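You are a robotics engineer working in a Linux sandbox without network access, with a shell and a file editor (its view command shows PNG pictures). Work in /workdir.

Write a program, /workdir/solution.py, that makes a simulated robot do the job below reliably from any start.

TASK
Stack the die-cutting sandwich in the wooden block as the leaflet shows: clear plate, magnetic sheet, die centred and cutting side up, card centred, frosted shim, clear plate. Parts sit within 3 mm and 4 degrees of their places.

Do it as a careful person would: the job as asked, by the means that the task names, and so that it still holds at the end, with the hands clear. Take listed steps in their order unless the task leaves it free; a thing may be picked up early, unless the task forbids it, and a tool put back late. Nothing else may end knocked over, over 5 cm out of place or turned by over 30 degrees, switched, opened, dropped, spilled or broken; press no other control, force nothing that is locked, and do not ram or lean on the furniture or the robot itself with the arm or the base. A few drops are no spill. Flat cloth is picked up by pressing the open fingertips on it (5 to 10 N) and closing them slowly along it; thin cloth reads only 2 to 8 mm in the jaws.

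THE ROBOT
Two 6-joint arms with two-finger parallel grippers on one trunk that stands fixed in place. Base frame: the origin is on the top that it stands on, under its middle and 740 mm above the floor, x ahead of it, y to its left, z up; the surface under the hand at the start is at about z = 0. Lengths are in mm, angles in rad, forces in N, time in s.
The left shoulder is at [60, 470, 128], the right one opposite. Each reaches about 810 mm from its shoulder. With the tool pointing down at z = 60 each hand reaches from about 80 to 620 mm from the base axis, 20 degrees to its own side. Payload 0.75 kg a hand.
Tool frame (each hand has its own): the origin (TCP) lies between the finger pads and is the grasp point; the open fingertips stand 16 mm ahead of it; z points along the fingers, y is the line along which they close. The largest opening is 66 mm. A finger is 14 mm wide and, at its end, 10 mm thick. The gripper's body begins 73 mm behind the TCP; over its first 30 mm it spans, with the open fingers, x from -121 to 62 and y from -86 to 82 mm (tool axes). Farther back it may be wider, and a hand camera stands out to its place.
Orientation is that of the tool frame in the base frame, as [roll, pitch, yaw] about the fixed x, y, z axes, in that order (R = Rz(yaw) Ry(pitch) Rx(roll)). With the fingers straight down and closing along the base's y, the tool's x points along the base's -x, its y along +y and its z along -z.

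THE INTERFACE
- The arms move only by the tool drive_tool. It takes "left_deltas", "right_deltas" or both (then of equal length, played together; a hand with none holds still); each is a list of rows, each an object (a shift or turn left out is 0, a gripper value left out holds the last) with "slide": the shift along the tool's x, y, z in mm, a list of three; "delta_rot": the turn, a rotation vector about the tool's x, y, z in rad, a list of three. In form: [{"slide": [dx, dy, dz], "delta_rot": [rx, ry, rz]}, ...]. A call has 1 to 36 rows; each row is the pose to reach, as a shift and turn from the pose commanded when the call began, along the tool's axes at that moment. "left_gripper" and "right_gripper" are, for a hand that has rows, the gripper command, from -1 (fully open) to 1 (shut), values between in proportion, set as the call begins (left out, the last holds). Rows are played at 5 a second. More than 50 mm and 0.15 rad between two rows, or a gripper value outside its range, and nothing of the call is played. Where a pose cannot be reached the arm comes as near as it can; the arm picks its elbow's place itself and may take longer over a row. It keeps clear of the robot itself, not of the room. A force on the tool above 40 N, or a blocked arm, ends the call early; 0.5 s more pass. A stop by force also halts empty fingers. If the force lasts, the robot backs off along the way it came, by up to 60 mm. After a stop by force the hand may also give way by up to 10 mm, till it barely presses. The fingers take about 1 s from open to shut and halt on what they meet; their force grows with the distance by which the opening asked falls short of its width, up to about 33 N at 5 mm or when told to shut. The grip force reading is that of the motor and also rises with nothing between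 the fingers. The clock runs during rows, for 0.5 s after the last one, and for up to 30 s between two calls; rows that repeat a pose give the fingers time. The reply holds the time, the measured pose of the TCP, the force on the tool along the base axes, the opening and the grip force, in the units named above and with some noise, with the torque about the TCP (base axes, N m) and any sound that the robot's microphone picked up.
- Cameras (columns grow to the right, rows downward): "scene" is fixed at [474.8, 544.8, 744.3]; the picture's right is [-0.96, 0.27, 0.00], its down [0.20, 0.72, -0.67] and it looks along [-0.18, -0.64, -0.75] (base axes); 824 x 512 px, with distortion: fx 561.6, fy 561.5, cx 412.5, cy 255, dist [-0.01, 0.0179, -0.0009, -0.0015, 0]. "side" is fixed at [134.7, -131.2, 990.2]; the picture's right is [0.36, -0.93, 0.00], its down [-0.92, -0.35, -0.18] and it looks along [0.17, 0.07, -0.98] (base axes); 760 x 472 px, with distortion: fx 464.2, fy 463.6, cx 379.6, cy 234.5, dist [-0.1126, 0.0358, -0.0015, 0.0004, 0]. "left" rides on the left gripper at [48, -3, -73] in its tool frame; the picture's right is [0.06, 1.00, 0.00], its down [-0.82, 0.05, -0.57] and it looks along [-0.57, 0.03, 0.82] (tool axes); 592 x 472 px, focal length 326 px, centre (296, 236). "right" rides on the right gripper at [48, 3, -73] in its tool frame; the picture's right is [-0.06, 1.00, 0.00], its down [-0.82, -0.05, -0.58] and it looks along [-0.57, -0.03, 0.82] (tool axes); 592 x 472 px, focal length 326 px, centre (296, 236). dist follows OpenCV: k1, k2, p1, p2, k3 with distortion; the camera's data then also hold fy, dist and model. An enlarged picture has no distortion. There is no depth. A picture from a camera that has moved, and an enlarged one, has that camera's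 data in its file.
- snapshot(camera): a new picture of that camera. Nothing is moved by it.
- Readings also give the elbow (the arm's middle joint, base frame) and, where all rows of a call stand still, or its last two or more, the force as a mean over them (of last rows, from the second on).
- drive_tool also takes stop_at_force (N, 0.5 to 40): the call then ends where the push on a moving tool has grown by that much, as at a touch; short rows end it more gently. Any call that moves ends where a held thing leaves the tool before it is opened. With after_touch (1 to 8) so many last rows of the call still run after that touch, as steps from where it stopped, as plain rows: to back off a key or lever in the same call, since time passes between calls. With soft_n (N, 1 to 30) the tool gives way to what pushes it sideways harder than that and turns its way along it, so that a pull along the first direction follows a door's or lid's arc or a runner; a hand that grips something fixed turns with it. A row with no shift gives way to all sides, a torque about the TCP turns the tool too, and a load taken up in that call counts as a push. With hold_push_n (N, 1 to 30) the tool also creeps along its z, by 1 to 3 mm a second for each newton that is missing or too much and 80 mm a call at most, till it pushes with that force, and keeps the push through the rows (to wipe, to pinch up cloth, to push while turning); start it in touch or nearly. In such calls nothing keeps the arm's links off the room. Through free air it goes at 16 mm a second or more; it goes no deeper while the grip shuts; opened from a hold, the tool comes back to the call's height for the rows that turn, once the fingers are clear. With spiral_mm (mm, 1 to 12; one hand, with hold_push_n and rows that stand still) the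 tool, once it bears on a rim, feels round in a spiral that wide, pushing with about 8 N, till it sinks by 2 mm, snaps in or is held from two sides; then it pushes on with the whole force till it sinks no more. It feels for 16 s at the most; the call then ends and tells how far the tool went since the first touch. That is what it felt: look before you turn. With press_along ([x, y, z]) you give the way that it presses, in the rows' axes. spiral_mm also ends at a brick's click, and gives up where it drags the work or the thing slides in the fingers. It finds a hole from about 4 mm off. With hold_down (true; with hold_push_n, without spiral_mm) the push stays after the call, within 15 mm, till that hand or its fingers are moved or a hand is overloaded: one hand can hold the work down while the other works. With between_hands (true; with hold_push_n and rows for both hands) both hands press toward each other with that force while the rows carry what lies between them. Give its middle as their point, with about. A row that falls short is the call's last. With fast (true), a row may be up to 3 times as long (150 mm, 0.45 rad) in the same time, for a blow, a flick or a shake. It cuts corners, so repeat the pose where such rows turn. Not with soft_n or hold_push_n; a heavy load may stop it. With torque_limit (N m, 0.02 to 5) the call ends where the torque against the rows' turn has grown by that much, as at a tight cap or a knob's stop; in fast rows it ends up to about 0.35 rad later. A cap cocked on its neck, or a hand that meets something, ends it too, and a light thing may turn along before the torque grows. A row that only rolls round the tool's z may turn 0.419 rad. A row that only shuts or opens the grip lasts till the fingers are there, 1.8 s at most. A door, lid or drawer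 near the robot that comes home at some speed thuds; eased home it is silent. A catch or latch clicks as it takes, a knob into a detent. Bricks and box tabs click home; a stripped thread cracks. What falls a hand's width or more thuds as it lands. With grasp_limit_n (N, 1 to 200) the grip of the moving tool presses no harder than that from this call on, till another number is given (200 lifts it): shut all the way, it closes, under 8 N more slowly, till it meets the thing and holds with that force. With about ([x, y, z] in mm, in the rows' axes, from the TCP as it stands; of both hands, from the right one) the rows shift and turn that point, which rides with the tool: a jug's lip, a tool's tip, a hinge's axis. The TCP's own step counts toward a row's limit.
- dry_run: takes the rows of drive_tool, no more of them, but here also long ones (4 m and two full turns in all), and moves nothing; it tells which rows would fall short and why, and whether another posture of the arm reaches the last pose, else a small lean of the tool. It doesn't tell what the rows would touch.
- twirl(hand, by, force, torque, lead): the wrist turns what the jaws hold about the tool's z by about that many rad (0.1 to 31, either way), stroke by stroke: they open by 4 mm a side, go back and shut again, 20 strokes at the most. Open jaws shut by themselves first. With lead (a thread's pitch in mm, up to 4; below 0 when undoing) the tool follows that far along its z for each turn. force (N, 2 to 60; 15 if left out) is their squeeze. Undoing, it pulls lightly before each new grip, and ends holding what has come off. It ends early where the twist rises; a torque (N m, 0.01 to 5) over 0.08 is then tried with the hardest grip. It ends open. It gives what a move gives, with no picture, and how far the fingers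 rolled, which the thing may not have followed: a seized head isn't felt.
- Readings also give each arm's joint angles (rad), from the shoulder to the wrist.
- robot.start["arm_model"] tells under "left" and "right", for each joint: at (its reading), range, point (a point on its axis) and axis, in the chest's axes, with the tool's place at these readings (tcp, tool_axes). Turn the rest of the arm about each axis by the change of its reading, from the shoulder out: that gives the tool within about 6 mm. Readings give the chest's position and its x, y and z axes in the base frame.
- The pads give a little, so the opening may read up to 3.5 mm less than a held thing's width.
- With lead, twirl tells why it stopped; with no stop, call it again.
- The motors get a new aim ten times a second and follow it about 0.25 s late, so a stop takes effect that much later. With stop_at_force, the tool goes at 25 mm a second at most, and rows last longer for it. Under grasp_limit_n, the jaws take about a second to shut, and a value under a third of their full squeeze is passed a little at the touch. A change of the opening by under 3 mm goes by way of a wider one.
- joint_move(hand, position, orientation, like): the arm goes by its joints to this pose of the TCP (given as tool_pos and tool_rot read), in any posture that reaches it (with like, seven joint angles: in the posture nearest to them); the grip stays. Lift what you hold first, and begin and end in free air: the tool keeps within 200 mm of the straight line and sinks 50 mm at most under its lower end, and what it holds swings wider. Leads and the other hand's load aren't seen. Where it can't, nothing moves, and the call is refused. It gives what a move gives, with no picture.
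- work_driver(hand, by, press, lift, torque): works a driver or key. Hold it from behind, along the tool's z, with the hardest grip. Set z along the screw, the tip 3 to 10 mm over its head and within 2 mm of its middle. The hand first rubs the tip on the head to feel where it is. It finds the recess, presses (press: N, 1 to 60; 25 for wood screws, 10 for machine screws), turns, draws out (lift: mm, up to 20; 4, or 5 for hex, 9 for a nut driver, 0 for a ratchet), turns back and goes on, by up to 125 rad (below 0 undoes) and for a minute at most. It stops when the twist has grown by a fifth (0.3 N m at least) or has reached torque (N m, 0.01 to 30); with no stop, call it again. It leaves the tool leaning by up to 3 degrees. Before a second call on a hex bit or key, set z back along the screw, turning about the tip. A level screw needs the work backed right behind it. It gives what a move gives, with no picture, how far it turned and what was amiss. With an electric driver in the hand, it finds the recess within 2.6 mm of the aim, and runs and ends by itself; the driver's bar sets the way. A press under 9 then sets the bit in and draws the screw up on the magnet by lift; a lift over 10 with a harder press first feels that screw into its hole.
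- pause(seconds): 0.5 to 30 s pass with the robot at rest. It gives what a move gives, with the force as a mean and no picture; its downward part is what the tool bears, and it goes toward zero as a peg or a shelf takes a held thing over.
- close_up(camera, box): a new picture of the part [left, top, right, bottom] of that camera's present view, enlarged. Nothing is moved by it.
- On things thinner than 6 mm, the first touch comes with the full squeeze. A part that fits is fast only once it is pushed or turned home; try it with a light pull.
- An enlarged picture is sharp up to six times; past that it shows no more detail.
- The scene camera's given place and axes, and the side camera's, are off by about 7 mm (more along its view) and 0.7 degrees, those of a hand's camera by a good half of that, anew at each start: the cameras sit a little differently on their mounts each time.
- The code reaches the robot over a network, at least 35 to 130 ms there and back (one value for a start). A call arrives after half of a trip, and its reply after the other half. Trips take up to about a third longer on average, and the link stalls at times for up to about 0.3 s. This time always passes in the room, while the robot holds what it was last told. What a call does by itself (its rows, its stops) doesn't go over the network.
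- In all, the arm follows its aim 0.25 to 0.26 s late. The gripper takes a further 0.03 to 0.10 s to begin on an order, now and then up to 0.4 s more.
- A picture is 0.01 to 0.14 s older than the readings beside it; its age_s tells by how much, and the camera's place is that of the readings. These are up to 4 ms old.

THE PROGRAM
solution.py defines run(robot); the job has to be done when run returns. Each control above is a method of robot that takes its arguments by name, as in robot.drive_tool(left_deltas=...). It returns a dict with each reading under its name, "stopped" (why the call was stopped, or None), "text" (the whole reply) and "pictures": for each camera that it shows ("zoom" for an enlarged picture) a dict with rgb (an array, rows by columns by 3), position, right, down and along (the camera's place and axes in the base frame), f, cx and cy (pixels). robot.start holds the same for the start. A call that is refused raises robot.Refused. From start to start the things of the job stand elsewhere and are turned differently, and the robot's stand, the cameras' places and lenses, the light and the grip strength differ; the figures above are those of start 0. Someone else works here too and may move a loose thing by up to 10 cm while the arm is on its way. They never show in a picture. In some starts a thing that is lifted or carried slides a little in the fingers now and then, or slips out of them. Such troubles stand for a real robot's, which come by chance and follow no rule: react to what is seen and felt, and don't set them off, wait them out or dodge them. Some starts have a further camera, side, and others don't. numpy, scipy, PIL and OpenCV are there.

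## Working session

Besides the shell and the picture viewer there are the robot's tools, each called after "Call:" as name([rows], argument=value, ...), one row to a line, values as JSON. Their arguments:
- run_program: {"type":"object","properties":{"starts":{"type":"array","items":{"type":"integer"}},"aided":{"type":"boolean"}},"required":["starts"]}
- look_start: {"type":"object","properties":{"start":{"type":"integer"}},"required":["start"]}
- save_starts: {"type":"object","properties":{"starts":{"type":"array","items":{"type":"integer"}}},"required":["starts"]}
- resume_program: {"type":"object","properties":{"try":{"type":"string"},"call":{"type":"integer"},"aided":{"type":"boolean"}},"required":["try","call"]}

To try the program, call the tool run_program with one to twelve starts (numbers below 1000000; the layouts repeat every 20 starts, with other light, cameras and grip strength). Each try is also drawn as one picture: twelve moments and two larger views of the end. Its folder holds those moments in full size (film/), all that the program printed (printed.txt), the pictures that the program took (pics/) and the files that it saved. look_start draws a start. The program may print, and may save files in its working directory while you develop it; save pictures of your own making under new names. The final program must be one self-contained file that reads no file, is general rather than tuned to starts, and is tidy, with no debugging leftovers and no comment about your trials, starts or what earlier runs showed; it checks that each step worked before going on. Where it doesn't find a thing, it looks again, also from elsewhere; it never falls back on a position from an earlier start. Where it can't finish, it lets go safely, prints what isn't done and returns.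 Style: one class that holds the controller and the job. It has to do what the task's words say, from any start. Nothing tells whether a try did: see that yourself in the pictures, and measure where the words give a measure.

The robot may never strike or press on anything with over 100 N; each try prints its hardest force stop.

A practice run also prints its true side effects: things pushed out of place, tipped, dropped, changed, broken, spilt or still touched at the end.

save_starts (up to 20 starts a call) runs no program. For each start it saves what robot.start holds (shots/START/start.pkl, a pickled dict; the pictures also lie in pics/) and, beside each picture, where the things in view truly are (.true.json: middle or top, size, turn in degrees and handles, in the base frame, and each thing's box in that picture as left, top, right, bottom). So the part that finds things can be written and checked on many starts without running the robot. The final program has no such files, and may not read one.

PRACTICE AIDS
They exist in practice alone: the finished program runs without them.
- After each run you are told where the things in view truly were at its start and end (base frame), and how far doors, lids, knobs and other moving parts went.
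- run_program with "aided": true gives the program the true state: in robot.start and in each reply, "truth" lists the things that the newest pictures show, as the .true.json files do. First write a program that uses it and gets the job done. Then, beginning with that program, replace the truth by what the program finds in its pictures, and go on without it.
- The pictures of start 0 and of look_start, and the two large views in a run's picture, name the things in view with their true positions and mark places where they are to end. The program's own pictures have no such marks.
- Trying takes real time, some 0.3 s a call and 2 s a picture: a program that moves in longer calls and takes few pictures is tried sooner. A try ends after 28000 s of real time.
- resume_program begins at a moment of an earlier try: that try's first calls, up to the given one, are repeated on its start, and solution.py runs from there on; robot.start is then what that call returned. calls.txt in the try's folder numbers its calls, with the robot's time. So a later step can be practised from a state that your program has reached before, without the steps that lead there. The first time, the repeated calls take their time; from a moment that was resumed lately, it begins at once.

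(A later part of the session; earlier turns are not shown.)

```bash
cd /workdir; ls; cat geo.py vis.py
```

```text
an1.py
an10.py
an11.py
an12.py
an13.py
an14.py
an15.py
an16.py
an17.py
an18.py
an19.py
an2.py
an20.py
an3.py
an4.py
an5.py
an6.py
an7.py
an8.py
an9.py
arms.py
arms_v3.py
arms_v4.py
arms_v5.py
build.sh
core.py
dev.py
die.py
drop.py
e1.py
e2.py
e3.py
e4.py
e5.py
e6.py
e7.py
e8.py
exp.sh
exp2.py
exp3.py
exp4.py
exp_common.py
geo.py
geo_v5.py
grid.py
h2.py
harness.py
head.py
head_v3.py
head_v4.py
head_v5.py
job.py
job_v1.py
job_v2.py
lib.py
mk.sh
mont.py
off.py
pics
resume.sh
runs
shots
sm.sh
solution.py
start0
stop_die.py
t1.py
t10.py
t11.py
t12.py
t13.py
t14.py
t15.py
t16.py
t17.py
t18.py
t19.py
t2.py
t20.py
t21.py
t22.py
t23.py
t24.py
t25.py
t26.py
t27.py
t28.py
t29.py
t3.py
t30.py
t31.py
t32.py
t33.py
t34.py
t35.py
t36.py
t37.py
t38.py
t39.py
t4.py
t5.py
t6.py
t7.py
t8.py
t9.py
tail.py
tail_v3.py
tail_v4.py
tail_v5.py
tmp
tr.sh
vis.py
vis_v2.py
vis_v3.py
vis_v4.py
vis_v5.py
import functools
import itertools

import cv2
import numpy as np
from scipy.optimize import linprog
from scipy.signal import fftconvolve
from scipy.spatial.transform import Rotation

HANDS = ("left", "right")
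JOINTS = [0, 1, 3, 4, 5, 6]
DOWN = np.diag([-1.0, 1.0, -1.0])
TIP_IN_TOOL = (3.0, 0.0, 16.0)
FULL_GAP = 66.0
MAT_COLOUR = np.array([70, 125, 92])
FINGER_OUTLINE = np.array([[10.9, 15.0, -30], [4.9, 1.9, 0], [4.9, -0.15, 0], [-4.9, -0.15, 0], [-23.1, 5.0, -50]])


def turn(w):
    return Rotation.from_rotvec(w).as_matrix()


def frame(R=np.eye(3), p=(0, 0, 0)):
    T = np.eye(4)
    T[:3, :3], T[:3, 3] = R, p
    return T


def shift(x=0.0, y=0.0, z=0.0):
    return frame(p=(x, y, z))


def level(x, y, z, yaw):
    return frame(turn([0, 0, yaw]), (x, y, z))


def inverse(T):
    return frame(T[:3, :3].T, -T[:3, :3].T @ T[:3, 3])


def carry(T, points):
    return np.asarray(points) @ T[:3, :3].T + T[:3, 3]


def yaw_of(T):
    return np.arctan2(T[1, 0], T[0, 0])


def wrap(angle, period=2 * np.pi):
    return (angle + period / 2) % period - period / 2


def unit(v):
    return v / np.maximum(np.linalg.norm(v, axis=-1, keepdims=True), 1e-9)


def twist(A, B):
    """Shift and turn, along the common axes, that lead from pose A to pose B."""
    return np.r_[B[:3, 3] - A[:3, 3], Rotation.from_matrix(B[:3, :3] @ A[:3, :3].T).as_rotvec()]


def nudged(T, step):
    return frame(turn(step[3:]) @ T[:3, :3], T[:3, 3] + step[:3])


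def ramp(value, none, full):
    return np.clip((value - none) / (full - none), 0, 1)


def camera_frame(pic):
    u, _, vt = np.linalg.svd(np.c_[pic["right"], pic["down"], pic["along"]])
    return frame(u @ vt, pic["position"])


def pixels(pic, points):
    """Picture places of points given in the camera's frame."""
    return points[..., :2] / np.maximum(points[..., 2:], 1.0) * pic["f"] + (pic["cx"], pic["cy"])


def sample(image, uv):
    uv = (uv - 0.5).astype(np.float32)
    return cv2.remap(image, uv[..., 0], uv[..., 1], cv2.INTER_LINEAR, borderMode=cv2.BORDER_REPLICATE)


def mat_colour(rgb):
    r, g, b = cv2.split(rgb.astype(np.float32) + 4)
    green = (g > 1.3 * r) & (g > 1.04 * b) & (g > 40)
    return np.median(rgb[green], axis=0) if green.sum() > 500 else MAT_COLOUR


def mat_mask(rgb):
    """Where the mat shows, whatever the camera's colour cast."""
    r, g, b = cv2.split((cv2.GaussianBlur(rgb.astype(np.float32), (0, 0), 1.0) + 4) * MAT_COLOUR / mat_colour(rgb))
    return (g > 1.12 * r) & (g > 1.08 * b) & (g > 25) & (g - b > 0.3 * (g - r))


def grid_marks(pic, sigma=1.3):
    """Points on the mat's printed lines: their rays, the normals of their lines' planes of sight, their contrast."""
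    mat = cv2.morphologyEx(mat_mask(pic["rgb"]).astype(np.uint8), cv2.MORPH_CLOSE, np.ones((3, 3)))
    mat = cv2.erode(mat, np.ones((7, 7)), borderValue=0) > 0
    grey = np.log(pic["rgb"].astype(np.float32) @ np.float32([0.4, 0.4, 0.2]) + 10)
    x = np.arange(-6.0, 7.0)
    g0 = np.exp(-x * x / 2 / sigma ** 2)
    g0 /= g0.sum()
    g1, g2 = x * g0 / sigma ** 2, (x * x - x * x @ g0) * g0 / sigma ** 4
    gx, gy, xx, yy, xy = (cv2.sepFilter2D(grey, -1, a, b) for a, b in ((g1, g0), (g0, g1), (g2, g0), (g0, g2), (g1, g1)))
    spread = np.hypot((xx - yy) / 2, xy)
    across, along = spread - (xx + yy) / 2, -spread - (xx + yy) / 2
    weight = np.maximum(across, 0) ** 2
    angle = 0.5 * np.arctan2(*(cv2.GaussianBlur(weight * m, (0, 0), 1.5) for m in (-2 * xy, yy - xx)))
    nx, ny = np.cos(angle), np.sin(angle)
    crest = (gx * nx + gy * ny) / np.maximum(across, 1e-6)
    on = mat & (across > 0.003) & (np.abs(along) < 0.4 * across) & (np.abs(crest) < 0.6)
    v, u = np.nonzero(on)
    nx, ny, crest = nx[on], ny[on], crest[on]
    rays = np.c_[(u + 0.5 + crest * nx - pic["cx"]) / pic["f"], (v + 0.5 + crest * ny - pic["cy"]) / pic["f"], np.ones(len(u))]
    return rays, unit(np.cross(rays, np.c_[-ny, nx, np.zeros(len(u))])), across[on]


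def camera_on_grid(pic, guess):
    """The camera's pose over the mat's 10 mm grid (every fifth line bold) that is nearest to the guess, or None."""
    rays, planes, contrast = grid_marks(pic)
    if len(rays) < 400:
        return None
    trust = np.minimum(contrast / np.percentile(contrast, 80), 1.0)
    R = guess[:3, :3]
    for scale in (0.15, 0.1, 0.06, 0.04, 0.03, 0.03, 0.02, 0.02):
        normals = planes @ R.T
        axis = np.argmax(np.abs(normals[:, :2]), axis=1)
        runs = np.eye(3)[1 - axis]
        miss, J = (normals * runs).sum(1), np.cross(normals, runs)
        w = trust / (1 + (miss / scale) ** 2) ** 2
        R = turn(-np.linalg.solve(J.T @ (J * w[:, None]) + 1e-3 * np.eye(3), J.T @ (w * miss))) @ R
    keep = (np.abs(miss) < 0.1) & (unit(rays @ R.T)[:, 2] < -0.3)
    rays, axis, trust, contrast = rays[keep], axis[keep], trust[keep], contrast[keep]
    if np.bincount(axis, minlength=2).min() < 80:
        return None
    each = np.arange(len(axis))
    w = trust * unit(rays @ R.T)[:, 2] ** 4
    turns = turn(np.mgrid[-6:7, -6:7, -4:5].reshape(3, -1).T * 0.012) @ R
    heights, slopes = guess[2, 3] + np.arange(-22, 22, 0.5), np.arange(-400, 401) / 200
    counts = [np.bincount(np.rint(np.clip(-200 * d[each, axis] / d[:, 2], -400, 400)).astype(int) + 400 + 801 * axis, w, 1602)
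              for d in (rays @ each_turn.T for each_turn in turns)]
    waves = np.reshape(counts, (-1, 2, 801)) @ np.exp(0.2j * np.pi * np.outer(slopes, heights))
    k, best = np.unravel_index(np.argmax(np.abs(waves).sum(1)), (len(turns), len(heights)))
    p, R = np.r_[-np.angle(waves[k, :, best]) * 5 / np.pi, heights[best]], turns[k]
    for scale in (2, 1.5, 1.5, 1, 1, 1, 0.7, 0.7, 0.7, 0.7):
        d = rays @ R.T
        reach = -p[2] / d[:, 2]
        place = p[axis] + d[each, axis] * reach
        pull = np.eye(3)[axis] - np.outer(d[each, axis] / d[:, 2], (0, 0, 1))
        mm_per_px = np.linalg.norm((pull @ R)[:, :2], axis=1) * reach / pic["f"]
        miss = wrap(place, 10) / mm_per_px
        J = np.c_[pull, np.cross(d * reach[:, None], pull)] / mm_per_px[:, None]
        w = trust / (1 + (miss / scale) ** 2) ** 2
        step = -np.linalg.solve(J.T @ (J * w[:, None]) + np.diag([1e-3] * 3 + [10.0] * 3), J.T @ (w * miss))
        p, R = p + step[:3], turn(step[3:]) @ R
    fits = np.abs(miss) < 0.8
    if fits.mean() < 0.72:
        return None
    line, ink = np.round(place / 10).astype(int), np.log(contrast * mm_per_px)
    for i in (0, 1):
        own = fits & (axis == i)
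        ids, counts = np.unique(line[own], return_counts=True)
        ids, counts = ids[counts >= 8], counts[counts >= 8]
        if len(ids) < 4:
            return None
        bold = np.array([np.median(ink[own & (line == k)]) for k in ids])
        bold -= [np.median(bold[np.abs(ids - k) <= 3]) for k in ids]
        votes = np.bincount(ids % 5, bold * np.sqrt(5 * counts / counts.sum()), minlength=5)
        clear = votes.max() - np.sort(votes)[-2] > 0.5
        p[i] = guess[i, 3] + wrap(p[i] - 10 * np.argmax(votes) - guess[i, 3], 50 if clear else 10)
    return frame(R, p)


def finger_edges(gap):
    """Points on both fingers' outlines in the tip frame, with the outline's direction there."""
    points, runs = [], []
    for side in (-1, 1):
        corners = (FINGER_OUTLINE + (0, gap / 2, 0)) * (1, side, 1)
        for i, count in ((0, 16), (2, 8), (3, 16)):
            points.append(corners[i] + np.outer(np.linspace(0.12, 0.88, count), corners[i + 1] - corners[i]))
            runs.append(np.tile(-side * unit(corners[i + 1] - corners[i]), (count, 1)))
    return np.vstack(points), np.vstack(runs)


def camera_on_hand(pic, nominal, gap):
    """The camera's pose in the tip frame, from where it sees the fingers, or None."""
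    points, runs = finger_edges(gap)
    green = pic["rgb"][..., 1].astype(np.float32)

    def outline(step):
        T = inverse(nudged(nominal, step))
        uv = pixels(pic, carry(T, points))
        t = unit(pixels(pic, carry(T, points + 0.1 * runs)) - uv)
        return uv, np.c_[t[:, 1], -t[:, 0]]

    def slopes(step):
        return np.array([outline(step + 1e-4 * e)[0] - outline(step)[0] for e in np.eye(6)]) / 1e-4

    step = np.zeros(6)
    uv, normal = outline(step)
    tries = np.mgrid[-11:12, -11:12, -11:12].reshape(3, -1).T * 1.2
    moved = uv + np.einsum("ki,inj->knj", tries, slopes(step)[:3])
    soft = cv2.GaussianBlur(np.log(green + 10), (0, 0), 2)
    score = np.clip(sample(soft, moved + 4 * normal) - sample(soft, moved - 4 * normal), -0.5, 0.6).mean(1)
    step[:3] = tries[np.argmax(score - 2e-4 * (tries ** 2).sum(1))]
    sharp = cv2.GaussianBlur(green, (0, 0), 0.7)
    prior = np.diag(np.array([4, 4, 4, 0.005, 0.005, 0.005]) ** -2.0)
    for span in (12, 6, 3, 2, 2):
        uv, normal = outline(step)
        offsets = np.arange(-span - 1, span + 1.01, 0.125)
        profile = sample(sharp, uv[:, None] + normal[:, None] * offsets[:, None])
        rise = profile[:, 16:] - profile[:, :-16]
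        miss = offsets[8:-8][rise.argmax(1)]
        J = (slopes(step) * normal).sum(2).T
        change = np.zeros(6)
        for _ in range(4):
            w = (rise.max(1) > 8) / (1 + ((miss - J @ change) / (0.4 * span)) ** 2) / 0.16
            change = np.linalg.solve(J.T @ (J * w[:, None]) + prior, J.T @ (w * miss) - prior @ step)
        step += change
    fits = (rise.max(1) > 8) & (np.abs(miss) < 0.8)
    return nudged(nominal, step) if fits.mean() > 0.8 else None


SIZE = {"plate": (152, 56, 3), "magnet": (152, 56, 1), "die": (42, 42, 2), "card": (76, 52, 1), "shim": (152, 56, 1),
        "block": (190, 84, 43)}
BLOCK_BOXES = [((-95, -42, 0), (95, 42, 16)), ((-76, -21, 16), (76, 21, 26)),
               ((76.8, -37.8, 16), (90.8, 37.8, 43)), ((61, 28.8, 16), (76.8, 37.8, 43))]
BLOCK_EDGES = [((63, 37.8, 43), (89, 37.8, 43)), ((90.8, 1, 43), (90.8, 36, 43)), ((63, 31.8, 43), (78, 31.8, 43)),
               ((79.8, 1, 43), (79.8, 30, 43)), ((61, 33, 43), (61, 37, 43)), ((2, 41.65, 15.65), (90, 41.65, 15.65)),
               ((94.65, 1, 15.65), (94.65, 38, 15.65)), ((61, 37.8, 20), (61, 37.8, 41)), ((90.8, 37.8, 20), (90.8, 37.8, 41))]
MIRRORS = np.array([(1, 1, 1), (-1, 1, 1), (1, -1, 1), (-1, -1, 1)])
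MAT_HALF = np.array([150, 310, 4.5])
RISER = 8.0
DIE_DISC = np.hypot(*np.mgrid[-24:25, -24:25]) < 24.5


def boxes(kind, pose, margin=0.0):
    """The solid parts of a thing, each as the pose of its middle and its half size."""
    if kind == "block":
        corners = {tuple(np.sort(np.array(box) * m, axis=0).ravel()) for box in BLOCK_BOXES for m in MIRRORS}
        corners = [np.reshape(c, (2, 3)) for c in corners]
    else:
        corners = [np.array([(-0.5, -0.5, 0), (0.5, 0.5, 1)]) * SIZE[kind]]
    return [(pose @ shift(*c.mean(0)), (c[1] - c[0]) / 2 + margin) for c in corners]


def risers(kind, home):
    """The small blocks on which a part lies at first."""
    apart, length, width = {"die": (0, 22, 22), "card": (20, 8, 32)}.get(kind, (45, 10, 36))
    return [(home @ shift(side * apart, 0, -RISER / 2), np.array([length, width, RISER]) / 2) for side in (-1, 1)]


def crossing(solid, start, way):
    """At which multiples of their ways some lines enter and leave a solid."""
    pose, half = solid
    start, way = carry(inverse(pose), start), way @ pose[:3, :3] + 1e-9
    a, b = (-half - start) / way, (half - start) / way
    return np.minimum(a, b).max(-1), np.maximum(a, b).min(-1)


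def heights(solids, points, margin=0.0):
    """The height of the highest solid, or else of the table, within a margin round each point's plumb line."""
    top = np.full(points.shape[:-1], -2 * MAT_HALF[2])
    for pose, half in solids:
        enter, leave = crossing((pose, half + (margin, margin, 0)), points * (1, 1, 0), np.array([0, 0, 1.0]))
        top = np.where(enter < leave, np.maximum(top, leave), top)
    return top


def resting(kind, pose, solids):
    """The pose in which a thing comes to lie when it is let down on the solids at this place."""
    flat = level(*pose[:2, 3], 0, yaw_of(pose))
    if kind == "block":
        return flat
    points = np.mgrid[-1:1:31j, -1:1:15j, 0:1].reshape(3, -1).T * (np.array(SIZE[kind]) / 2 - 1.5)
    points = points[np.linalg.norm(points, axis=1) < (20 if kind == "die" else np.inf)]
    dx, dy, z = linprog([0, 0, 1], -(points + (0, 0, 1)), -heights(solids, carry(flat, points)), bounds=(None, None)).x
    return flat @ frame(turn([np.arctan(dy), -np.arctan(dx), 0]), (0, 0, z))


def outline(kind, eye):
    """Points on the edges of a thing as seen from eye (its own frame), with the edges' directions."""
    length, width, height = SIZE[kind]
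    if kind == "die":
        radial = np.array([(np.cos(angle), np.sin(angle), 0) for angle in np.arange(24) * np.pi / 12])
        return length / 2 * radial + (0, 0, 1), np.cross(radial, (0, 0, 1))
    u, v = length / 2, width / 2
    lines = [((1, v, height), (u - 6, v, height), 3.0), ((u, v - 6, height), (u, 0.75, height), 1.5)]
    if kind == "block":
        lines = [(a, b, 4.0 if b[0] - a[0] > 50 else 2.0) for a, b in BLOCK_EDGES]
    points, runs = [], []
    for (a, b, pitch), m in itertools.product(lines, MIRRORS):
        way = np.subtract(b, a)
        points.append(np.linspace(a, b, int(np.linalg.norm(way) / pitch) + 1) * m)
        runs.append(np.tile(-unit(way) * m * m.prod(), (len(points[-1]), 1)))
    points, runs = np.vstack(points), np.vstack(runs)
    if kind != "block":
        points[(np.cross(runs, (0, 0, 1)) * (eye - points)).sum(1) > 0, 2] = 0
    return points, runs


def in_sight(pic, points, solids=()):
    """Which points lie in the picture, hidden neither by the solids nor by the fingers."""
    seen = carry(inverse(pic["pose"]), points)
    uv = pixels(pic, seen)
    clear = (seen[:, 2] > 20) & (uv > 3).all(1) & (uv < np.subtract(pic["rgb"].shape[1::-1], 3)).all(1)
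    for solid in solids:
        enter, leave = crossing(solid, pic["pose"][:3, 3], points - pic["pose"][:3, 3])
        clear &= enter >= np.minimum(leave, 1)
    for side in (-1, 1) if "mount" in pic else ():
        rim = carry(inverse(pic["mount"]), (FINGER_OUTLINE + (0, pic["gap"] / 2, 0)) * (1, side, 1))
< truncated lines 431-494 >
...ero(reach)] * (1, 1, 1, 0.05, 0.05, 0.05)
    pattern, step = die_pattern(0.0)[DIE_DISC], np.zeros(len(free))

    def misfit(change):
        patches = [die_patch(pic, pose @ nudged(np.eye(4), (step + change) @ free), 24)[DIE_DISC] for pic in pics]
        return np.concatenate([pattern - A @ np.linalg.solve(A.T @ A + 0.5 * np.eye(3), A.T @ pattern) for A in patches])

    for _ in range(10):
        J = np.array([misfit(0.2 * e) - misfit(-0.2 * e) for e in np.eye(len(free))]).T / 0.4
        step -= np.clip(np.linalg.solve(J.T @ J + 1e-4 * np.eye(len(free)), J.T @ misfit(0)), -2, 2)
    explained = max(1 - (misfit(0) ** 2).sum() / len(pics), 0)
    return pose @ nudged(np.eye(4), step @ free), (np.sqrt(explained) - 0.3) / 0.55


def edge_strength(pic, kind, uv, normal, offsets, veiled):
    """How much of an edge of this kind of thing lies at each offset (pixels, outward) from each place."""
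    def across(image, gap):
        places = [uv[:, None] + normal[:, None] * (offsets + side * gap)[:, None] for side in (-1, 1)]
        along = np.c_[-normal[:, 1], normal[:, 0]][:, None]
        return [sum(sample(image, p + k * along) for k in (-1.5, 0, 1.5)) / 3 for p in places]

    if "soft" not in pic:
        pic["soft"] = cv2.GaussianBlur(pic["rgb"].astype(np.float32), (0, 0), 0.8)
    if veiled:
        light, red, _ = np.moveaxis(np.subtract(*across(cv2.GaussianBlur(tones(pic), (0, 0), 1.0), 1.5)), -1, 0)
        return np.maximum(-red, 0) * (np.abs(light) < 0.08) / 0.012
    if kind == "plate":
        inner, outer = across(tones(pic), 1.5)
        wide = np.mean([np.subtract(*across(tones(pic), gap))[..., 2] for gap in (3.0, 4.5, 6.0)], axis=0)
        bluer = (inner - outer)[..., 2] * np.clip(0.1 + wide / 0.06, 0.1, 1) / 0.04
        dimmer = np.minimum((outer - inner)[..., 0] / 0.1, 1.5) * ramp(outer[..., 0], 0.2, 0.4) * ramp(inner[..., 0], -0.05, 0.1)
        return np.maximum(np.maximum(bluer, dimmer), 0)
    inner, outer = across(tones(pic), 2.5)
    belongs = 1.0 if kind == "block" else 0.15 + 0.85 * likeness(kind, inner)
    inner, outer = across(pic["soft"], 1.0)
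    return belongs * np.linalg.norm(inner - outer, axis=-1) / 22


def fit(pics, kind, pose, reach, solids=(), veiled=False, either_side=False):
    """The pose, within reach (shift and turn along the thing's own axes), at which its edges meet the pictures' best,
    and the share of the edges in sight that do so."""
    if kind == "die":
        return fit_die(pics, pose, reach)
    reach, free = np.array(reach, float), np.nonzero(reach)[0]
    rng = np.random.default_rng(0)

    def placed(step):
        return pose @ nudged(np.eye(4), step)

    def observe(step, span, pitch):
        rows, T = [], placed(step)
        for pic in pics:
            view = inverse(pic["pose"]) @ T
            points, runs = outline(kind, inverse(view)[:3, 3])
            keep = in_sight(pic, carry(T, points), list(solids) + (boxes(kind, T, -0.3) if kind == "block" else []))
            points, runs = points[keep], runs[keep]
            uv = pixels(pic, carry(view, points))
            t = unit(pixels(pic, carry(view, points + 0.1 * runs)) - uv)
            normal = np.c_[-t[:, 1], t[:, 0]]
            J = np.array([((pixels(pic, carry(inverse(pic["pose"]) @ placed(step + 1e-4 * e), points)) - uv) * normal).sum(1) / 1e-4
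                          for e in np.eye(6)[free]]).T
            if kind == "plate":
                rim = np.abs(((pixels(pic, carry(view, points + (0, 0, 3))) - uv) * normal).sum(1, keepdims=True))
                uv = uv + normal * np.clip(1.1 - 0.2 * rim, 0, 1)  # a narrow rim blurs outward
            if keep.any():
                rows.append((edge_strength(pic, kind, uv, normal, np.arange(-span, span + 0.01, pitch), veiled), J, np.rint(runs[:, 0])))
        return [np.concatenate(column) for column in zip(*rows)] if sum(len(row[1]) for row in rows) >= 20 else None

    step = np.zeros(6)
    for share in (1.0, 0.25):
        seen = observe(step, 90, 1.0)
        if seen is None:
            return pose, 0.0
        strength, J, _ = seen
        strength = np.tanh(strength / 1.5)
        tries = rng.uniform(-1, 1, (12000, len(free))) * reach[free] * share
        for blur, scatter in ((2.0, 0.1), (1.2, 0.04), (0.6, 0.015), (0.3, 0.0)):
            table = cv2.GaussianBlur(strength, (0, 1), blur)
            at = np.clip(np.rint(tries @ J.T).astype(int) + 90, 0, 180)
            score = table[np.arange(len(J)), at].mean(1) - 0.02 * (((tries + step[free]) / reach[free]) ** 2).mean(1)
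            best = tries[np.argsort(-score)[:150]]
            tries = np.vstack([best, np.repeat(best, 20, 0) + rng.normal(0, scatter, (3000, len(free))) * reach[free] * share])
        step[free] += best[0]
    prior = np.diag(reach[free] ** -2.0)
    for span in (3.0, 2.5, 2.0, 2.0):
        seen = observe(step, span, 0.125)
        if seen is None:
            return pose, 0.0
        strength, J, side = seen
        miss, peak = strength.argmax(1) * 0.125 - span, np.tanh(strength.max(1) / 1.5)
        peak[np.abs(miss) > span - 0.1] = 0
        change = np.zeros(len(free))
        for _ in range(5):
            w = peak ** 2 / (1 + ((miss - J @ change) / (0.3 * span)) ** 2) ** 2
            change = np.linalg.solve(J.T @ (J * w[:, None]) + prior, J.T @ (w * miss) - prior @ step[free])
        step[free] += change
    met = (peak > 0.3) & (np.abs(miss - J @ change) < (1.6 if kind == "plate" else 1.2))
    groups = [side == 0, side != 0] if either_side or kind in ("block", "plate") else [side == 0, side > 0, side < 0]
    return placed(step), min(met[group].sum() / max(group.sum(), 10) for group in groups)


def flattened(pic, middle, radius, z, solids=(), pitch=2.0):
    """The picture's tones laid on a level square, which of them are in sight, and their places."""
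    axis = np.arange(-radius, radius + 0.1, pitch)
    places = np.dstack([*np.meshgrid(middle[0] + axis, middle[1] + axis), np.full((len(axis),) * 2, z)])
    seen = in_sight(pic, places.reshape(-1, 3), solids).reshape(places.shape[:2])
    return sample(tones(pic), pixels(pic, carry(inverse(pic["pose"]), places))), seen, places


def is_green(tone):
    return (np.abs(tone) < (0.9, 0.25, 0.18)).all(-1)


def mat_pose(pic, middle):
    """The middle and turn of the mat, or None."""
    tone, seen, places = flattened(pic, middle, 560, 0.0)
    _, labels, stats, _ = cv2.connectedComponentsWithStats(cv2.morphologyEx(np.uint8(seen & is_green(tone)), cv2.MORPH_OPEN, np.ones((3, 3))))
    mat = (labels > 0) & (stats[labels, -1] > 1500)
    if mat.sum() < 10000:
        return None
    centre, _, angle = cv2.minAreaRect(np.float32(places[mat, :2]))
    return level(*centre, 0, wrap(np.radians(angle), np.pi / 2))


def grid_repeat(pic):
    """The shift, by whole bold squares of the grid, that brings the green in a picture best within the mat's outline."""
    tone, seen, places = flattened(pic, np.zeros(2), 520, 0.0, pitch=5.0)
    green, places = is_green(tone)[seen], places[seen]
    steps = np.mgrid[-100:101:50, -200:201:50, 0:1].reshape(3, -1).T
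    return min(steps, key=lambda step: (green != (np.abs(places + step) < MAT_HALF).all(1)).sum())


def search(pic, kind, middle, radius, z, solids=()):
    """The likeliest level poses of a thing within radius of a place, each with its score."""
    height = SIZE[kind][2]
    tone, seen, places = flattened(pic, middle, radius + SIZE[kind][0] / 2 + 10, z + height / 2, solids)
    like = likeness(kind, tone)
    if kind == "plate":
        seen &= cv2.erode(((np.abs(tone[..., 1]) < 0.42) & (np.abs(tone[..., 2]) < 0.22)).astype(np.uint8), np.ones((3, 3))) > 0
        like = 3 * (like - 0.2)
    like, seen = (like * seen).astype(np.float32), seen.astype(np.float32)
    sight = np.r_[middle[:2], z] - pic["pose"][:3, 3]
    cube = np.array(list(itertools.product((-1, 1), repeat=3)))
    yaws, scores = np.arange(0, np.pi, np.pi / 30)[:1 if kind == "die" else None], []
    half_span = int(0.3 * SIZE[kind][0] + (26 if kind == "block" else 10))
    for yaw in yaws:
        shape = np.zeros((2 * half_span + 1,) * 2, np.uint8)
        for pose, half in boxes(kind, level(0, 0, -height / 2, yaw)):
            corners = carry(pose, outline(kind, sight)[0] - (0, 0, 1) if kind == "die" else cube * half)
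            corners = (corners - np.outer(corners[:, 2] / sight[2], sight))[:, :2] / 2 + half_span
            cv2.fillConvexPoly(shape, cv2.convexHull(np.int32(corners * 16)), 1, shift=4)
        ring = np.float32(cv2.dilate(shape, np.ones((9, 9))) - shape)
        inside = np.float32(shape - cv2.erode(shape, np.ones((9, 9))) if kind in ("block", "plate") else shape)
        within, around, known = (cv2.filter2D(image, -1, k / k.sum(), borderType=cv2.BORDER_CONSTANT)
                                 for image, k in ((like, inside), (like, ring), (seen, ring)))
        scores.append(within - np.maximum(around, 0) / np.maximum(known, 0.5))
    best, turned = np.max(scores, 0), yaws[np.argmax(scores, 0)]
    best[np.linalg.norm(places[..., :2] - middle[:2], axis=-1) > radius] = -1
    found = []
    for _ in range(4):
        at = np.unravel_index(np.argmax(best), best.shape)
        found.append((best[at], level(*places[at][:2], z, turned[at])))
        best[np.linalg.norm(places - places[at], axis=-1) < 50] = -1
    return found


def edge_tables(pic, kind):
    """For 24 outward directions, how much of an edge of this kind of thing lies at each place along and across them."""
    if kind not in pic:
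        centre, steps = np.array([pic["cx"], pic["cy"]]), np.arange(-390, 390)
        normals = [np.array([np.cos(angle), np.sin(angle)]) for angle in np.arange(24) * np.pi / 12]
        tables = [edge_strength(pic, kind, centre + np.outer(steps[::3], (-n[1], n[0])), np.tile(n, (260, 1)), steps, False) for n in normals]
        pic[kind] = np.uint8(255 * np.tanh(np.float32(tables) / 1.5))
    return pic[kind]


def hunt(pics, kind, middle, radius, solids, screens, allowed):
    """The likeliest poses, level or leaning, of a part that has fallen within radius of a place, the best first."""
    rng, span = np.random.default_rng(0), radius + 100
    grid = np.mgrid[-span:span:3, -span:span:3, 1:66:8].transpose(1, 2, 3, 0) + (*middle[:2], 0)
    relief = heights(solids, grid[:, :, 0], -1.0)
    in_view = [in_sight(pic, grid.reshape(-1, 3), screens).reshape(grid.shape[:3]) for pic in pics]
    half = np.array(SIZE[kind]) / 2
    under = np.mgrid[-1:1:11j, -1:1:5j, 0:1].reshape(3, -1).T * half
    points, runs = (column[::4] for column in outline(kind, (0, 0, 1000)))

    def placed(states, own):
        return np.float32(own) @ np.float32(Rotation.from_euler("xyz", states[:, 3:]).as_matrix()).transpose(0, 2, 1) + np.float32(states[:, None, :3])

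    def cells(places):
        return tuple(np.clip(np.rint((places[..., i] - grid[0, 0, 0, i]) / pitch).astype(int), 0, grid.shape[i] - 1) for i, pitch in enumerate((3, 3, 8)))

    def gaps(states):
        places = placed(states, under)
        return places[..., 2] - relief[cells(places)[:2]]

    def score(states, blur):
        places, total = placed(states, np.vstack([points, points + runs])), 0.0
        for pic, visible in zip(pics, in_view):
            uv, ahead = np.split(pixels(pic, carry(inverse(pic["pose"]), places)) - (pic["cx"], pic["cy"]), 2, axis=1)
            k = np.rint(np.arctan2((ahead - uv)[..., 0], (uv - ahead)[..., 1]) * 12 / np.pi).astype(int) % 24
            turned = (uv[..., 0] + 1j * uv[..., 1]) * np.exp(-1j * np.pi / 12 * np.arange(24))[k] + 390.5 + 391.5j
            table = cv2.dilate(edge_tables(pic, kind).reshape(-1, 780), np.ones((1, 2 * int(blur) + 1)))
            table = cv2.GaussianBlur(table, (0, 1), blur).reshape(24, 260, 780)
            met = table[k, np.clip(turned.imag / 3, 0, 259).astype(int), np.clip(turned.real, 0, 779).astype(int)]
            total += np.where(visible[cells(places[:, :len(points)])], met, 64).mean(1) / 255
        return total / len(pics) - 0.02 * np.clip(np.abs(gaps(states).min(1)) - 3, 0, 6)

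    states = rng.uniform(-1, 1, (int(2.5 * radius ** 2) + 4000, 6)) * (radius, radius, 0, 0, 0, np.pi / 2) + (*middle[:2], 0, 0, 0, 0)
    for softness in np.geomspace(12, 0.5, 14):
        gap = gaps(states)
        weight = np.exp((gap.min(1, keepdims=True) - gap) / softness)
        support = weight @ under[:, :2] / weight.sum(1, keepdims=True)
        states[:, [4, 3]] += np.clip(2 * softness * support / half[:2] ** 2 * (-1, 1), -0.25, 0.25)
    states[:, 2] -= gaps(states).min(1)
    states = np.vstack([states, (states * (1, 1, 0, 0, 0, 1))[states[:, 2] > 1][::3]])
    states = states[np.argsort(-score(states, 5.0))]
    states = states[np.sort(np.unique(np.floor(states / (14, 14, 14, 9, 9, 0.3)), axis=0, return_index=True)[1])[:200]]
    for blur in (4.0, 4.0, 3.0, 3.0, 2.0, 2.0, 2.0, 1.5, 1.5, 1.0, 1.0, 1.0):
        steps = rng.normal(0, 0.7 * blur, (len(states), 40, 6)) * (rng.random((len(states), 40, 6)) < 0.6)
        steps[:, 0] = 0
        tries = states[:, None] + steps / (1, 1, 1.5, half[1], 1.5 * half[0], half[0])
        scores = score(tries.reshape(-1, 6), blur).reshape(-1, 40)
        states = tries[np.arange(len(tries)), scores.argmax(1)]
    found = []
    for i in np.argsort(-scores.max(1)):
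        pose = frame(Rotation.from_euler("xyz", states[i, 3:]).as_matrix(), states[i, :3])
        if allowed(pose) and all(np.linalg.norm(twist(pose, other)[:3]) > 8 for _, other in found):
            found.append((scores[i].max(), pose))
    return found[:4]


def hunt_die(pic, middle, radius, screens):
    """The likeliest poses, level or leaning, of the die within radius of a place, each with its score."""
    eye = pic["pose"][:3, 3]
    tilts = [turn(angle * np.array([np.cos(way), np.sin(way), 0])) for angle, count in ((0, 1), (0.4, 6), (0.8, 12))
             for way in np.arange(count) * 2 * np.pi / count]
    spots = [pose[:3, 3] for _, pose in search(pic, "die", middle, radius, 14, screens)[:2] + [die_near(pic, level(*middle[:2], 14, 0), radius, 6)]]
    return [max((die_near(pic, frame(tilt, spot + (eye - spot) * (z - 14) / (eye[2] - 14)), 8, 6) for z in (2, 16, 30) for tilt in tilts),
                key=lambda option: option[0]) for spot in spots]


def rim_shows(pic, seat):
    """Whether a clear plate lies in this seat on the shim: its far rim then shows as a dim bluish band past the shim's end."""
    places = np.mgrid[66:81:0.25, -18:19:2, 3:4][..., 0].transpose(1, 2, 0)
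    if (inverse(seat) @ pic["pose"])[0, 3] > 0:
        places = places * (-1, 1, 1)
    places = carry(seat, places)
    profile = sample(tones(pic), pixels(pic, carry(inverse(pic["pose"]), places))).mean(1)
    light, red, blue = (profile - profile[0]).T
    band = 66 + np.nonzero((blue > -0.08) & (light + 2 * red < -0.25))[0] / 4
    return in_sight(pic, places.reshape(-1, 3)).mean() > 0.9 and len(band) >= 4 and abs(band[-1] - 76) < 2.3
```

```bash
cd /workdir; cat head.py arms.py
```

```text
STACK = ("lower plate", "magnet", "die", "card", "shim", "upper plate")
SEAT = dict(zip(STACK, (26, 29, 30, 32, 33, 34)))
GRIP_DEPTH = dict(zip(STACK, (7.0, 7.0, 5.5, 6.5, 7.0, 6.0)))
SQUEEZE = 20
RELEASE_GAP = 3.0
CARRY_HEIGHT = 64.0
WRIST_TO_TIP = 216.0
HALF_TURN = level(0, 0, 0, np.pi)


def kind_of(name):
    return name.split()[-1]


def offset(pose, place):
    """Shift and turn, along a place's own axes, from it to the pose of a symmetric thing."""
    pose = inverse(place) @ pose
    return twist(np.eye(4), pose if pose[0, 0] > 0 else pose @ HALF_TURN)


def near(pose, place, across, up=np.inf, tilt=np.inf):
    off = offset(pose, place)
    return np.hypot(*off[:2]) < across and abs(off[2]) < up and np.hypot(*off[3:5]) < tilt


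def grip_on(along, lean, spin):
    """The tip frame in a part's frame, with the fingertips' lowest corners level with its underside."""
    return frame(turn([0, 0, spin]) @ turn([0, -lean, 0]) @ DOWN, (along, 0, 4.9 * abs(np.sin(lean))))


def hand_points(width, opening):
    """Points on the underside of the hand (tip frame), with the jaws anywhere from this width to so much wider."""
    fingers = [(x, side * (width / 2 + y), -up) for up in (0, 4, 9, 16, 26, 40) for side in (-1, 1)
               for x in np.linspace(-4.9 - 0.364 * up, 4.9 + 0.2 * up, 3) for y in np.linspace(0, opening / 2 + 1.9 + 0.437 * up, 4)]
    return np.vstack([fingers, np.mgrid[-121:62:20j, -86:86:20j, -79:-78].reshape(3, -1).T])


class Sandwich:
    def __init__(self, robot):
        self.robot = robot
        self.state = robot.start
        self.first = robot.start["pictures"]
        self.model = robot.start["arm_model"]
        self.chest = np.array(robot.start["chest position"], float)
        self.base = shift(z=-2 * MAT_HALF[2])
        self.bias = {h: np.zeros(6) for h in HANDS}
        self.aim = {h: self.rest_aim(h) for h in HANDS}
        self.error = {h: np.zeros(6) for h in HANDS}
        self.nominal = {h: inverse(self.read(h)) @ camera_frame(self.first[h]) for h in HANDS}
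        self.mount, self.swing_middle, self.parked, self.anchored = {}, {}, set(), set()
        self.poses, self.homes, self.taken_from = {}, {}, {}
        self.placings = dict.fromkeys(STACK, 0)
        self.doubted = set()
        self.hand = self.held = self.hold = self.unsure = self.just_seen = None

    def note(self, *words):
        pass

    # The arms

    def read(self, hand):
        R = Rotation.from_euler("xyz", self.state[hand + "_tool_rot"]).as_matrix()
        return frame(R, self.state[hand + "_tool_pos"]) @ shift(*TIP_IN_TOOL)

    def tip(self, hand):
        return nudged(self.base @ self.read(hand), self.error[hand])

    def to_base(self, hand, goal):
        return inverse(self.base) @ nudged(goal, -self.error[hand])

    def gap(self, hand):
        return self.state[hand + "_finger_gap"]

    def shoulder(self, hand):
        return self.chest + self.model[hand]["point"][1]

    def stretch(self, hand, goal):
        """Distance from the shoulder to the wrist with the tip at the goal."""
        return np.linalg.norm(carry(inverse(self.base) @ goal, (0, 0, -WRIST_TO_TIP)) - self.shoulder(hand))

    def outward(self, hand, pose):
        return unit((pose[:3, 3] - carry(self.base, self.shoulder(hand))) * (1, 1, 0))

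    def facing(self, hand, pose, grip=frame(DOWN)):
        """The same pose of a symmetric thing, so turned that a hand with this grip on it faces away from the shoulder."""
        return pose if self.outward(hand, pose) @ (pose @ grip)[:3, 0] < 0 else pose @ HALF_TURN

    def jacobian(self, hand):
        model, angles = self.model[hand], self.state[hand + "_joint angles"]
        T, tip, columns = frame(p=self.chest), self.read(hand)[:3, 3], []
        for i in JOINTS:
            axis, point = unit(np.array(model["axis"][i])), np.array(model["point"][i])
            now = T[:3, :3] @ axis
            columns.append(np.r_[np.cross(now, tip - carry(T, point)), now])
            R = turn(axis * (angles[i] - model["at"][i]))
            T = T @ frame(R, point - R @ point)
        return np.array(columns).T

    def lag(self, hand):
        """How far each joint's command is ahead of the joint."""
        return np.linalg.solve(self.jacobian(hand), twist(self.read(hand), self.aim[hand]))

    def friction(self, hand):
        """The middle and half width of the band of lags in which each joint sticks."""
        out = np.linalg.norm((self.read(hand)[:3, 3] - self.shoulder(hand))[:2])
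        middle, band = np.array([(0, -0.048 * out, -5, 0, -3, 0), (5.5, 4 + 0.024 * out, 9.5, 4, 3, 5.5)]) / 1000
        return middle + self.bias[hand], band

    def rest_aim(self, hand):
        """The command under which the arm would rest where it is."""
        return nudged(self.read(hand), self.jacobian(hand) @ self.friction(hand)[0])

    def drive(self, hand, aims, **options):
        """Play poses of the tip frame (base frame) as rows."""
        way = twist(self.aim[hand], aims[0])
        count = int(max(np.linalg.norm(way[:3]) / 25, np.linalg.norm(way[3:]) / 0.1)) + 1
        aims = [nudged(self.aim[hand], way * k / count) for k in range(1, count)] + aims
        tool = shift(*TIP_IN_TOOL)
        steps = [tool @ inverse(self.aim[hand]) @ aim @ inverse(tool) for aim in aims]
        rows = [{"slide": T[:3, 3].tolist(), "delta_rot": Rotation.from_matrix(T[:3, :3]).as_rotvec().tolist()} for T in steps]
        self.state = self.robot.drive_tool(**{hand + "_deltas": rows}, **options)
        self.aim[hand] = aims[-1]
        self.parked.discard(hand)
        if self.state["stopped"]:
            self.aim[hand] = self.read(hand)
            self.bias[hand] -= self.friction(hand)[0]  # a stopped arm is held where it is, sag included
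            raise RuntimeError(f"the {hand} arm was stopped: {self.state['stopped']}")

    def travel(self, hand, goal, stride=40.0, **options):
        """Go straight to the goal through free air, to within about a centimetre."""
        start, goal = self.aim[hand], self.to_base(hand, goal)
        bearings = [np.arctan2(*(T[:3, 3] - self.shoulder(hand))[1::-1]) for T in (start, goal)]
        wrists = [wrap(yaw_of(T) - np.pi - bearing) for T, bearing in zip((start, goal), bearings)]
        swing = wrap(bearings[1] - bearings[0]) + wrists[1] - wrists[0]
        out = np.linalg.norm((goal[:3, 3] - self.shoulder(hand))[:2])
        sag = out * (5e-5 * out - self.bias[hand][1])
        way = twist(start, frame(turn([0, 0, -swing]) @ goal[:3, :3], goal[:3, 3] + (0, 0, sag)))
        count = int(min(35, 2 + 1.5 * max(np.linalg.norm(way[:3]) / stride, (abs(swing) + np.linalg.norm(way[3:])) / 0.14)))
        eased = [t * t * (3 - 2 * t) for t in np.arange(1, count + 1) / count]
        self.drive(hand, [nudged(nudged(start, way * t), np.r_[0, 0, 0, 0, 0, swing * t]) for t in eased], **options)

    def align(self, hand, goal, within=1.0, tries=6):
        """Settle over a place with every joint's friction taken up the way that a descent from there will move it."""
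        J, (middle, band) = self.jacobian(hand), self.friction(hand)
        sense = np.sign(np.linalg.solve(J, np.r_[0, 0, -1, 0, 0, 0] + 2e-5 * J @ (1, 0, 0, 1, 0, 1)))
        sense[:3] = 1
        lag = middle + sense * band
        for k in range(tries):
            J = self.jacobian(hand)
            aim = nudged(self.to_base(hand, goal), J @ lag)
            self.drive(hand, [nudged(aim, -J @ (sense * band * back)) for back in (2.8, 2.8, 2.8, 1.4, 0.7, 0.3, 0, 0)])
            off = twist(self.tip(hand), goal)
            if off[2] < -22:
                raise RuntimeError(f"something is in the {hand} hand's way")
            lag = lag + (0.7 if k else 1.0) * np.linalg.solve(J, off)
            self.note("align", k, off[:3], np.degrees(off[3:]), self.lag(hand) * 1000)
            if np.max(np.abs(off) / (1.2, 1.2, 3, 0.007, 0.007, 0.005)) < within * (1 + 0.15 * k):
                break
        self.bias[hand] += 0.5 * np.clip(lag - middle - sense * band, -0.01, 0.01)
        self.swing_middle[hand] = self.lag(hand)[0] - band[0]

    def glide(self, hand, goal, stop=0.0):
        """Descend toward the goal in steps that turn no loaded joint back, till it is stop below or the hand is held up."""
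        owed, stuck = 0.0, 0
        for _ in range(24):
            J, here, band = self.jacobian(hand), self.read(hand)[:3, 3], self.friction(hand)[1]
            off = self.to_base(hand, goal)[:3, 3] - here
            left = -off[2] - stop
            self.note("glide", off, np.degrees(twist(self.tip(hand), goal)[3:]), self.lag(hand) * 1000)
            if left < 0.4:
                return
            drop = min(left, np.clip(0.5 * left, 1.3, 5.0))
            out, arm = unit((here - self.shoulder(hand)) * (1, 1, 0)), np.linalg.norm(J[:3, 0])
            sinking, reaching = (np.linalg.solve(J, np.r_[way, 0, 0, 0]) for way in ((0, 0, -drop), out))
            least = max(-0.8 * sinking[1] / reaching[1], -0.08 * sinking[2] / reaching[2], 0) if reaching[1] < 0 \
                else max(0.8 * sinking[1] / reaching[1], 0.05 * drop)
            radial = np.clip(0.7 * off @ out, -least, -0.8 * sinking[2] / reaching[2])
            swing = off @ J[:3, 0] / arm ** 2
            lead = np.sign(swing) * band[0] * (0.8 + 0.15 * stuck) + 0.7 * swing if abs(swing * arm) > 0.35 else 0.0
            step = np.r_[(0, 0, -drop) + radial * out, 0, 0, 0] + J[:, 0] * (self.swing_middle[hand] + lead - self.lag(hand)[0])
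            self.drive(hand, [nudged(self.aim[hand], step * t) for t in (0.5, 1)])
            went = self.read(hand)[:3, 3] - here
            stuck = min(stuck + 1, 4) if lead and abs(went @ J[:3, 0]) < 0.15 * arm else 0
            owed = max(0.0, owed + drop + went[2])
            if owed > (4.5 if left < 2 else 9):
                return

    def settle(self, hand):
        """End a descent by easing the shoulder, which would otherwise creep on."""
        self.drive(hand, [nudged(self.aim[hand], -0.5 * self.jacobian(hand)[:, 1] * self.friction(hand)[1][1])])
        self.note("settle", self.tip(hand)[:3, 3])

    def rise(self, hand, height, **options):
        """Go straight up after a descent, with the joints' friction turned round first."""
        J, (_, band) = self.jacobian(hand), self.friction(hand)
        lifting = np.linalg.solve(J, np.r_[0, 0, 1, 0, 0, 0])
        slack = J @ (band * (0, -1.2, -1.1, 0, 1.3 * np.sign(lifting[4]), 0))
        here = self.tip(hand)
        way = twist(self.read(hand), self.to_base(hand, self.in_reach(hand, shift(z=height) @ here)))
        count = int(5 + height / 12)
        shares = np.arange(1, count + 1) / count
        self.drive(hand, [nudged(self.aim[hand], slack * min(1, count * t / 2) + way * t * t) for t in shares], **options)
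        self.note("rise", self.tip(hand)[:3, 3], self.gap(hand))

    def jaws(self, hand, gap, **options):
        return {hand + "_gripper": float(np.clip(1 - 2 * gap / FULL_GAP, -1, 1)), **options}

    def set_jaws(self, hand, gap, rows=5, **options):
        self.drive(hand, [self.aim[hand]] * rows, **self.jaws(hand, gap, **options))
        self.note("jaws", self.tip(hand)[:3, 3])

    def park(self, hand):
        if hand not in self.parked:
            goal = self.base @ frame(DOWN, self.shoulder(hand) * (1, 1.04, 0) + (150, 0, 250))
            here = self.tip(hand)
            if here[2, 3] < 110:
                self.travel(hand, self.in_reach(hand, shift(z=120 - here[2, 3]) @ here))
            self.travel(hand, goal)
            self.parked.add(hand)

    def in_reach(self, hand, goal):
        return shift(*self.outward(hand, goal) * 1.1 * min(0.0, 580 - self.stretch(hand, goal))) @ goal

    def use(self, hand):
        for other in set(HANDS) - {hand}:
            self.park(other)
        self.hand = hand

    # The cameras

    def look(self, hand, detail=None):
        """A picture by the hand's camera, and an enlarged one round a point. The mat's grid tells where the hand truly is."""
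        pic = self.robot.snapshot(camera=hand)["pictures"][hand]
        pics = [pic]
        guess = self.tip(hand) @ self.mount[hand]
        if detail is not None:
            size = np.array(pic["rgb"].shape[1::-1])
            corner = np.clip(pixels(pic, carry(inverse(guess), detail)) - size / 6, 0, size * 2 / 3)
            pics.append(self.robot.close_up(camera=hand, box=np.r_[corner, corner + size / 3].astype(int).tolist())["pictures"]["zoom"])
        camera = camera_on_grid(pic, guess)
        if camera is not None:
            self.error[hand] = twist(self.base @ self.read(hand), camera @ inverse(self.mount[hand]))
        for each in pics:
            each.update(pose=self.tip(hand) @ self.mount[hand] @ inverse(camera_frame(pic)) @ camera_frame(each), whole=pic["rgb"],
                        sure=camera is not None, gap=self.gap(hand), mount=self.mount[hand])
        return pics

    def calibrate(self, hand):
        """Find how the camera sits on the hand from where it sees the fingers."""
        pic = self.first[hand]
        for gap in (56, 46, FULL_GAP, None):
            self.mount[hand] = camera_on_hand(pic, self.nominal[hand], self.gap(hand))
            if self.mount[hand] is not None:
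                return
            if gap is None:
                raise RuntimeError(f"the {hand} camera doesn't show the fingers clearly")
            self.set_jaws(hand, gap)
            pic = self.robot.snapshot(camera=hand)["pictures"][hand]

    def find_mat(self):
        """Take the mat's middle and axes, as the scene camera shows them, for the frame that the job is done in."""
        height, width = self.first["scene"]["rgb"].shape[:2]
        for hand in (None, *HANDS):
            if hand:
                self.park(hand)
            pic = self.robot.close_up(camera="scene", box=[0, 0, width, height])["pictures"]["zoom"]
            mat = mat_pose({**pic, "pose": self.base @ camera_frame(pic)}, carry(self.base, (300, 0, 0)))
            if mat is not None:
                self.base = inverse(mat) @ self.base
                return
        raise LookupError("the mat isn't in sight")

    def overview(self, hand):
        """A picture from over the hand's end of the mat. The mat's outline tells which squares of the grid are seen."""
        self.use(hand)
        side = 1 if hand == "left" else -1
        for height in (190, 170, 130, 100):
            vantage = self.in_reach(hand, level(0, 290 * side, height, -side * np.pi / 2) @ frame(DOWN))
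            self.travel(hand, vantage, **self.jaws(hand, FULL_GAP))
            pic = self.look(hand)[0]
            if pic["sure"]:
                repeat = grid_repeat(pic)
                step = self.error[hand][:2] + repeat[:2]
                self.note("anchor", hand, self.error[hand][:2], repeat)
                for other in self.anchored:
                    self.error[other][:2] -= step
                self.base, self.error[hand][:2], pic["pose"] = shift(*step) @ self.base, 0, shift(*repeat) @ pic["pose"]
                self.anchored.add(hand)
                if np.linalg.norm(twist(self.tip(hand), vantage)[:2]) < 45:
                    return pic
        raise LookupError(f"the {hand} camera doesn't show the mat's grid")
```

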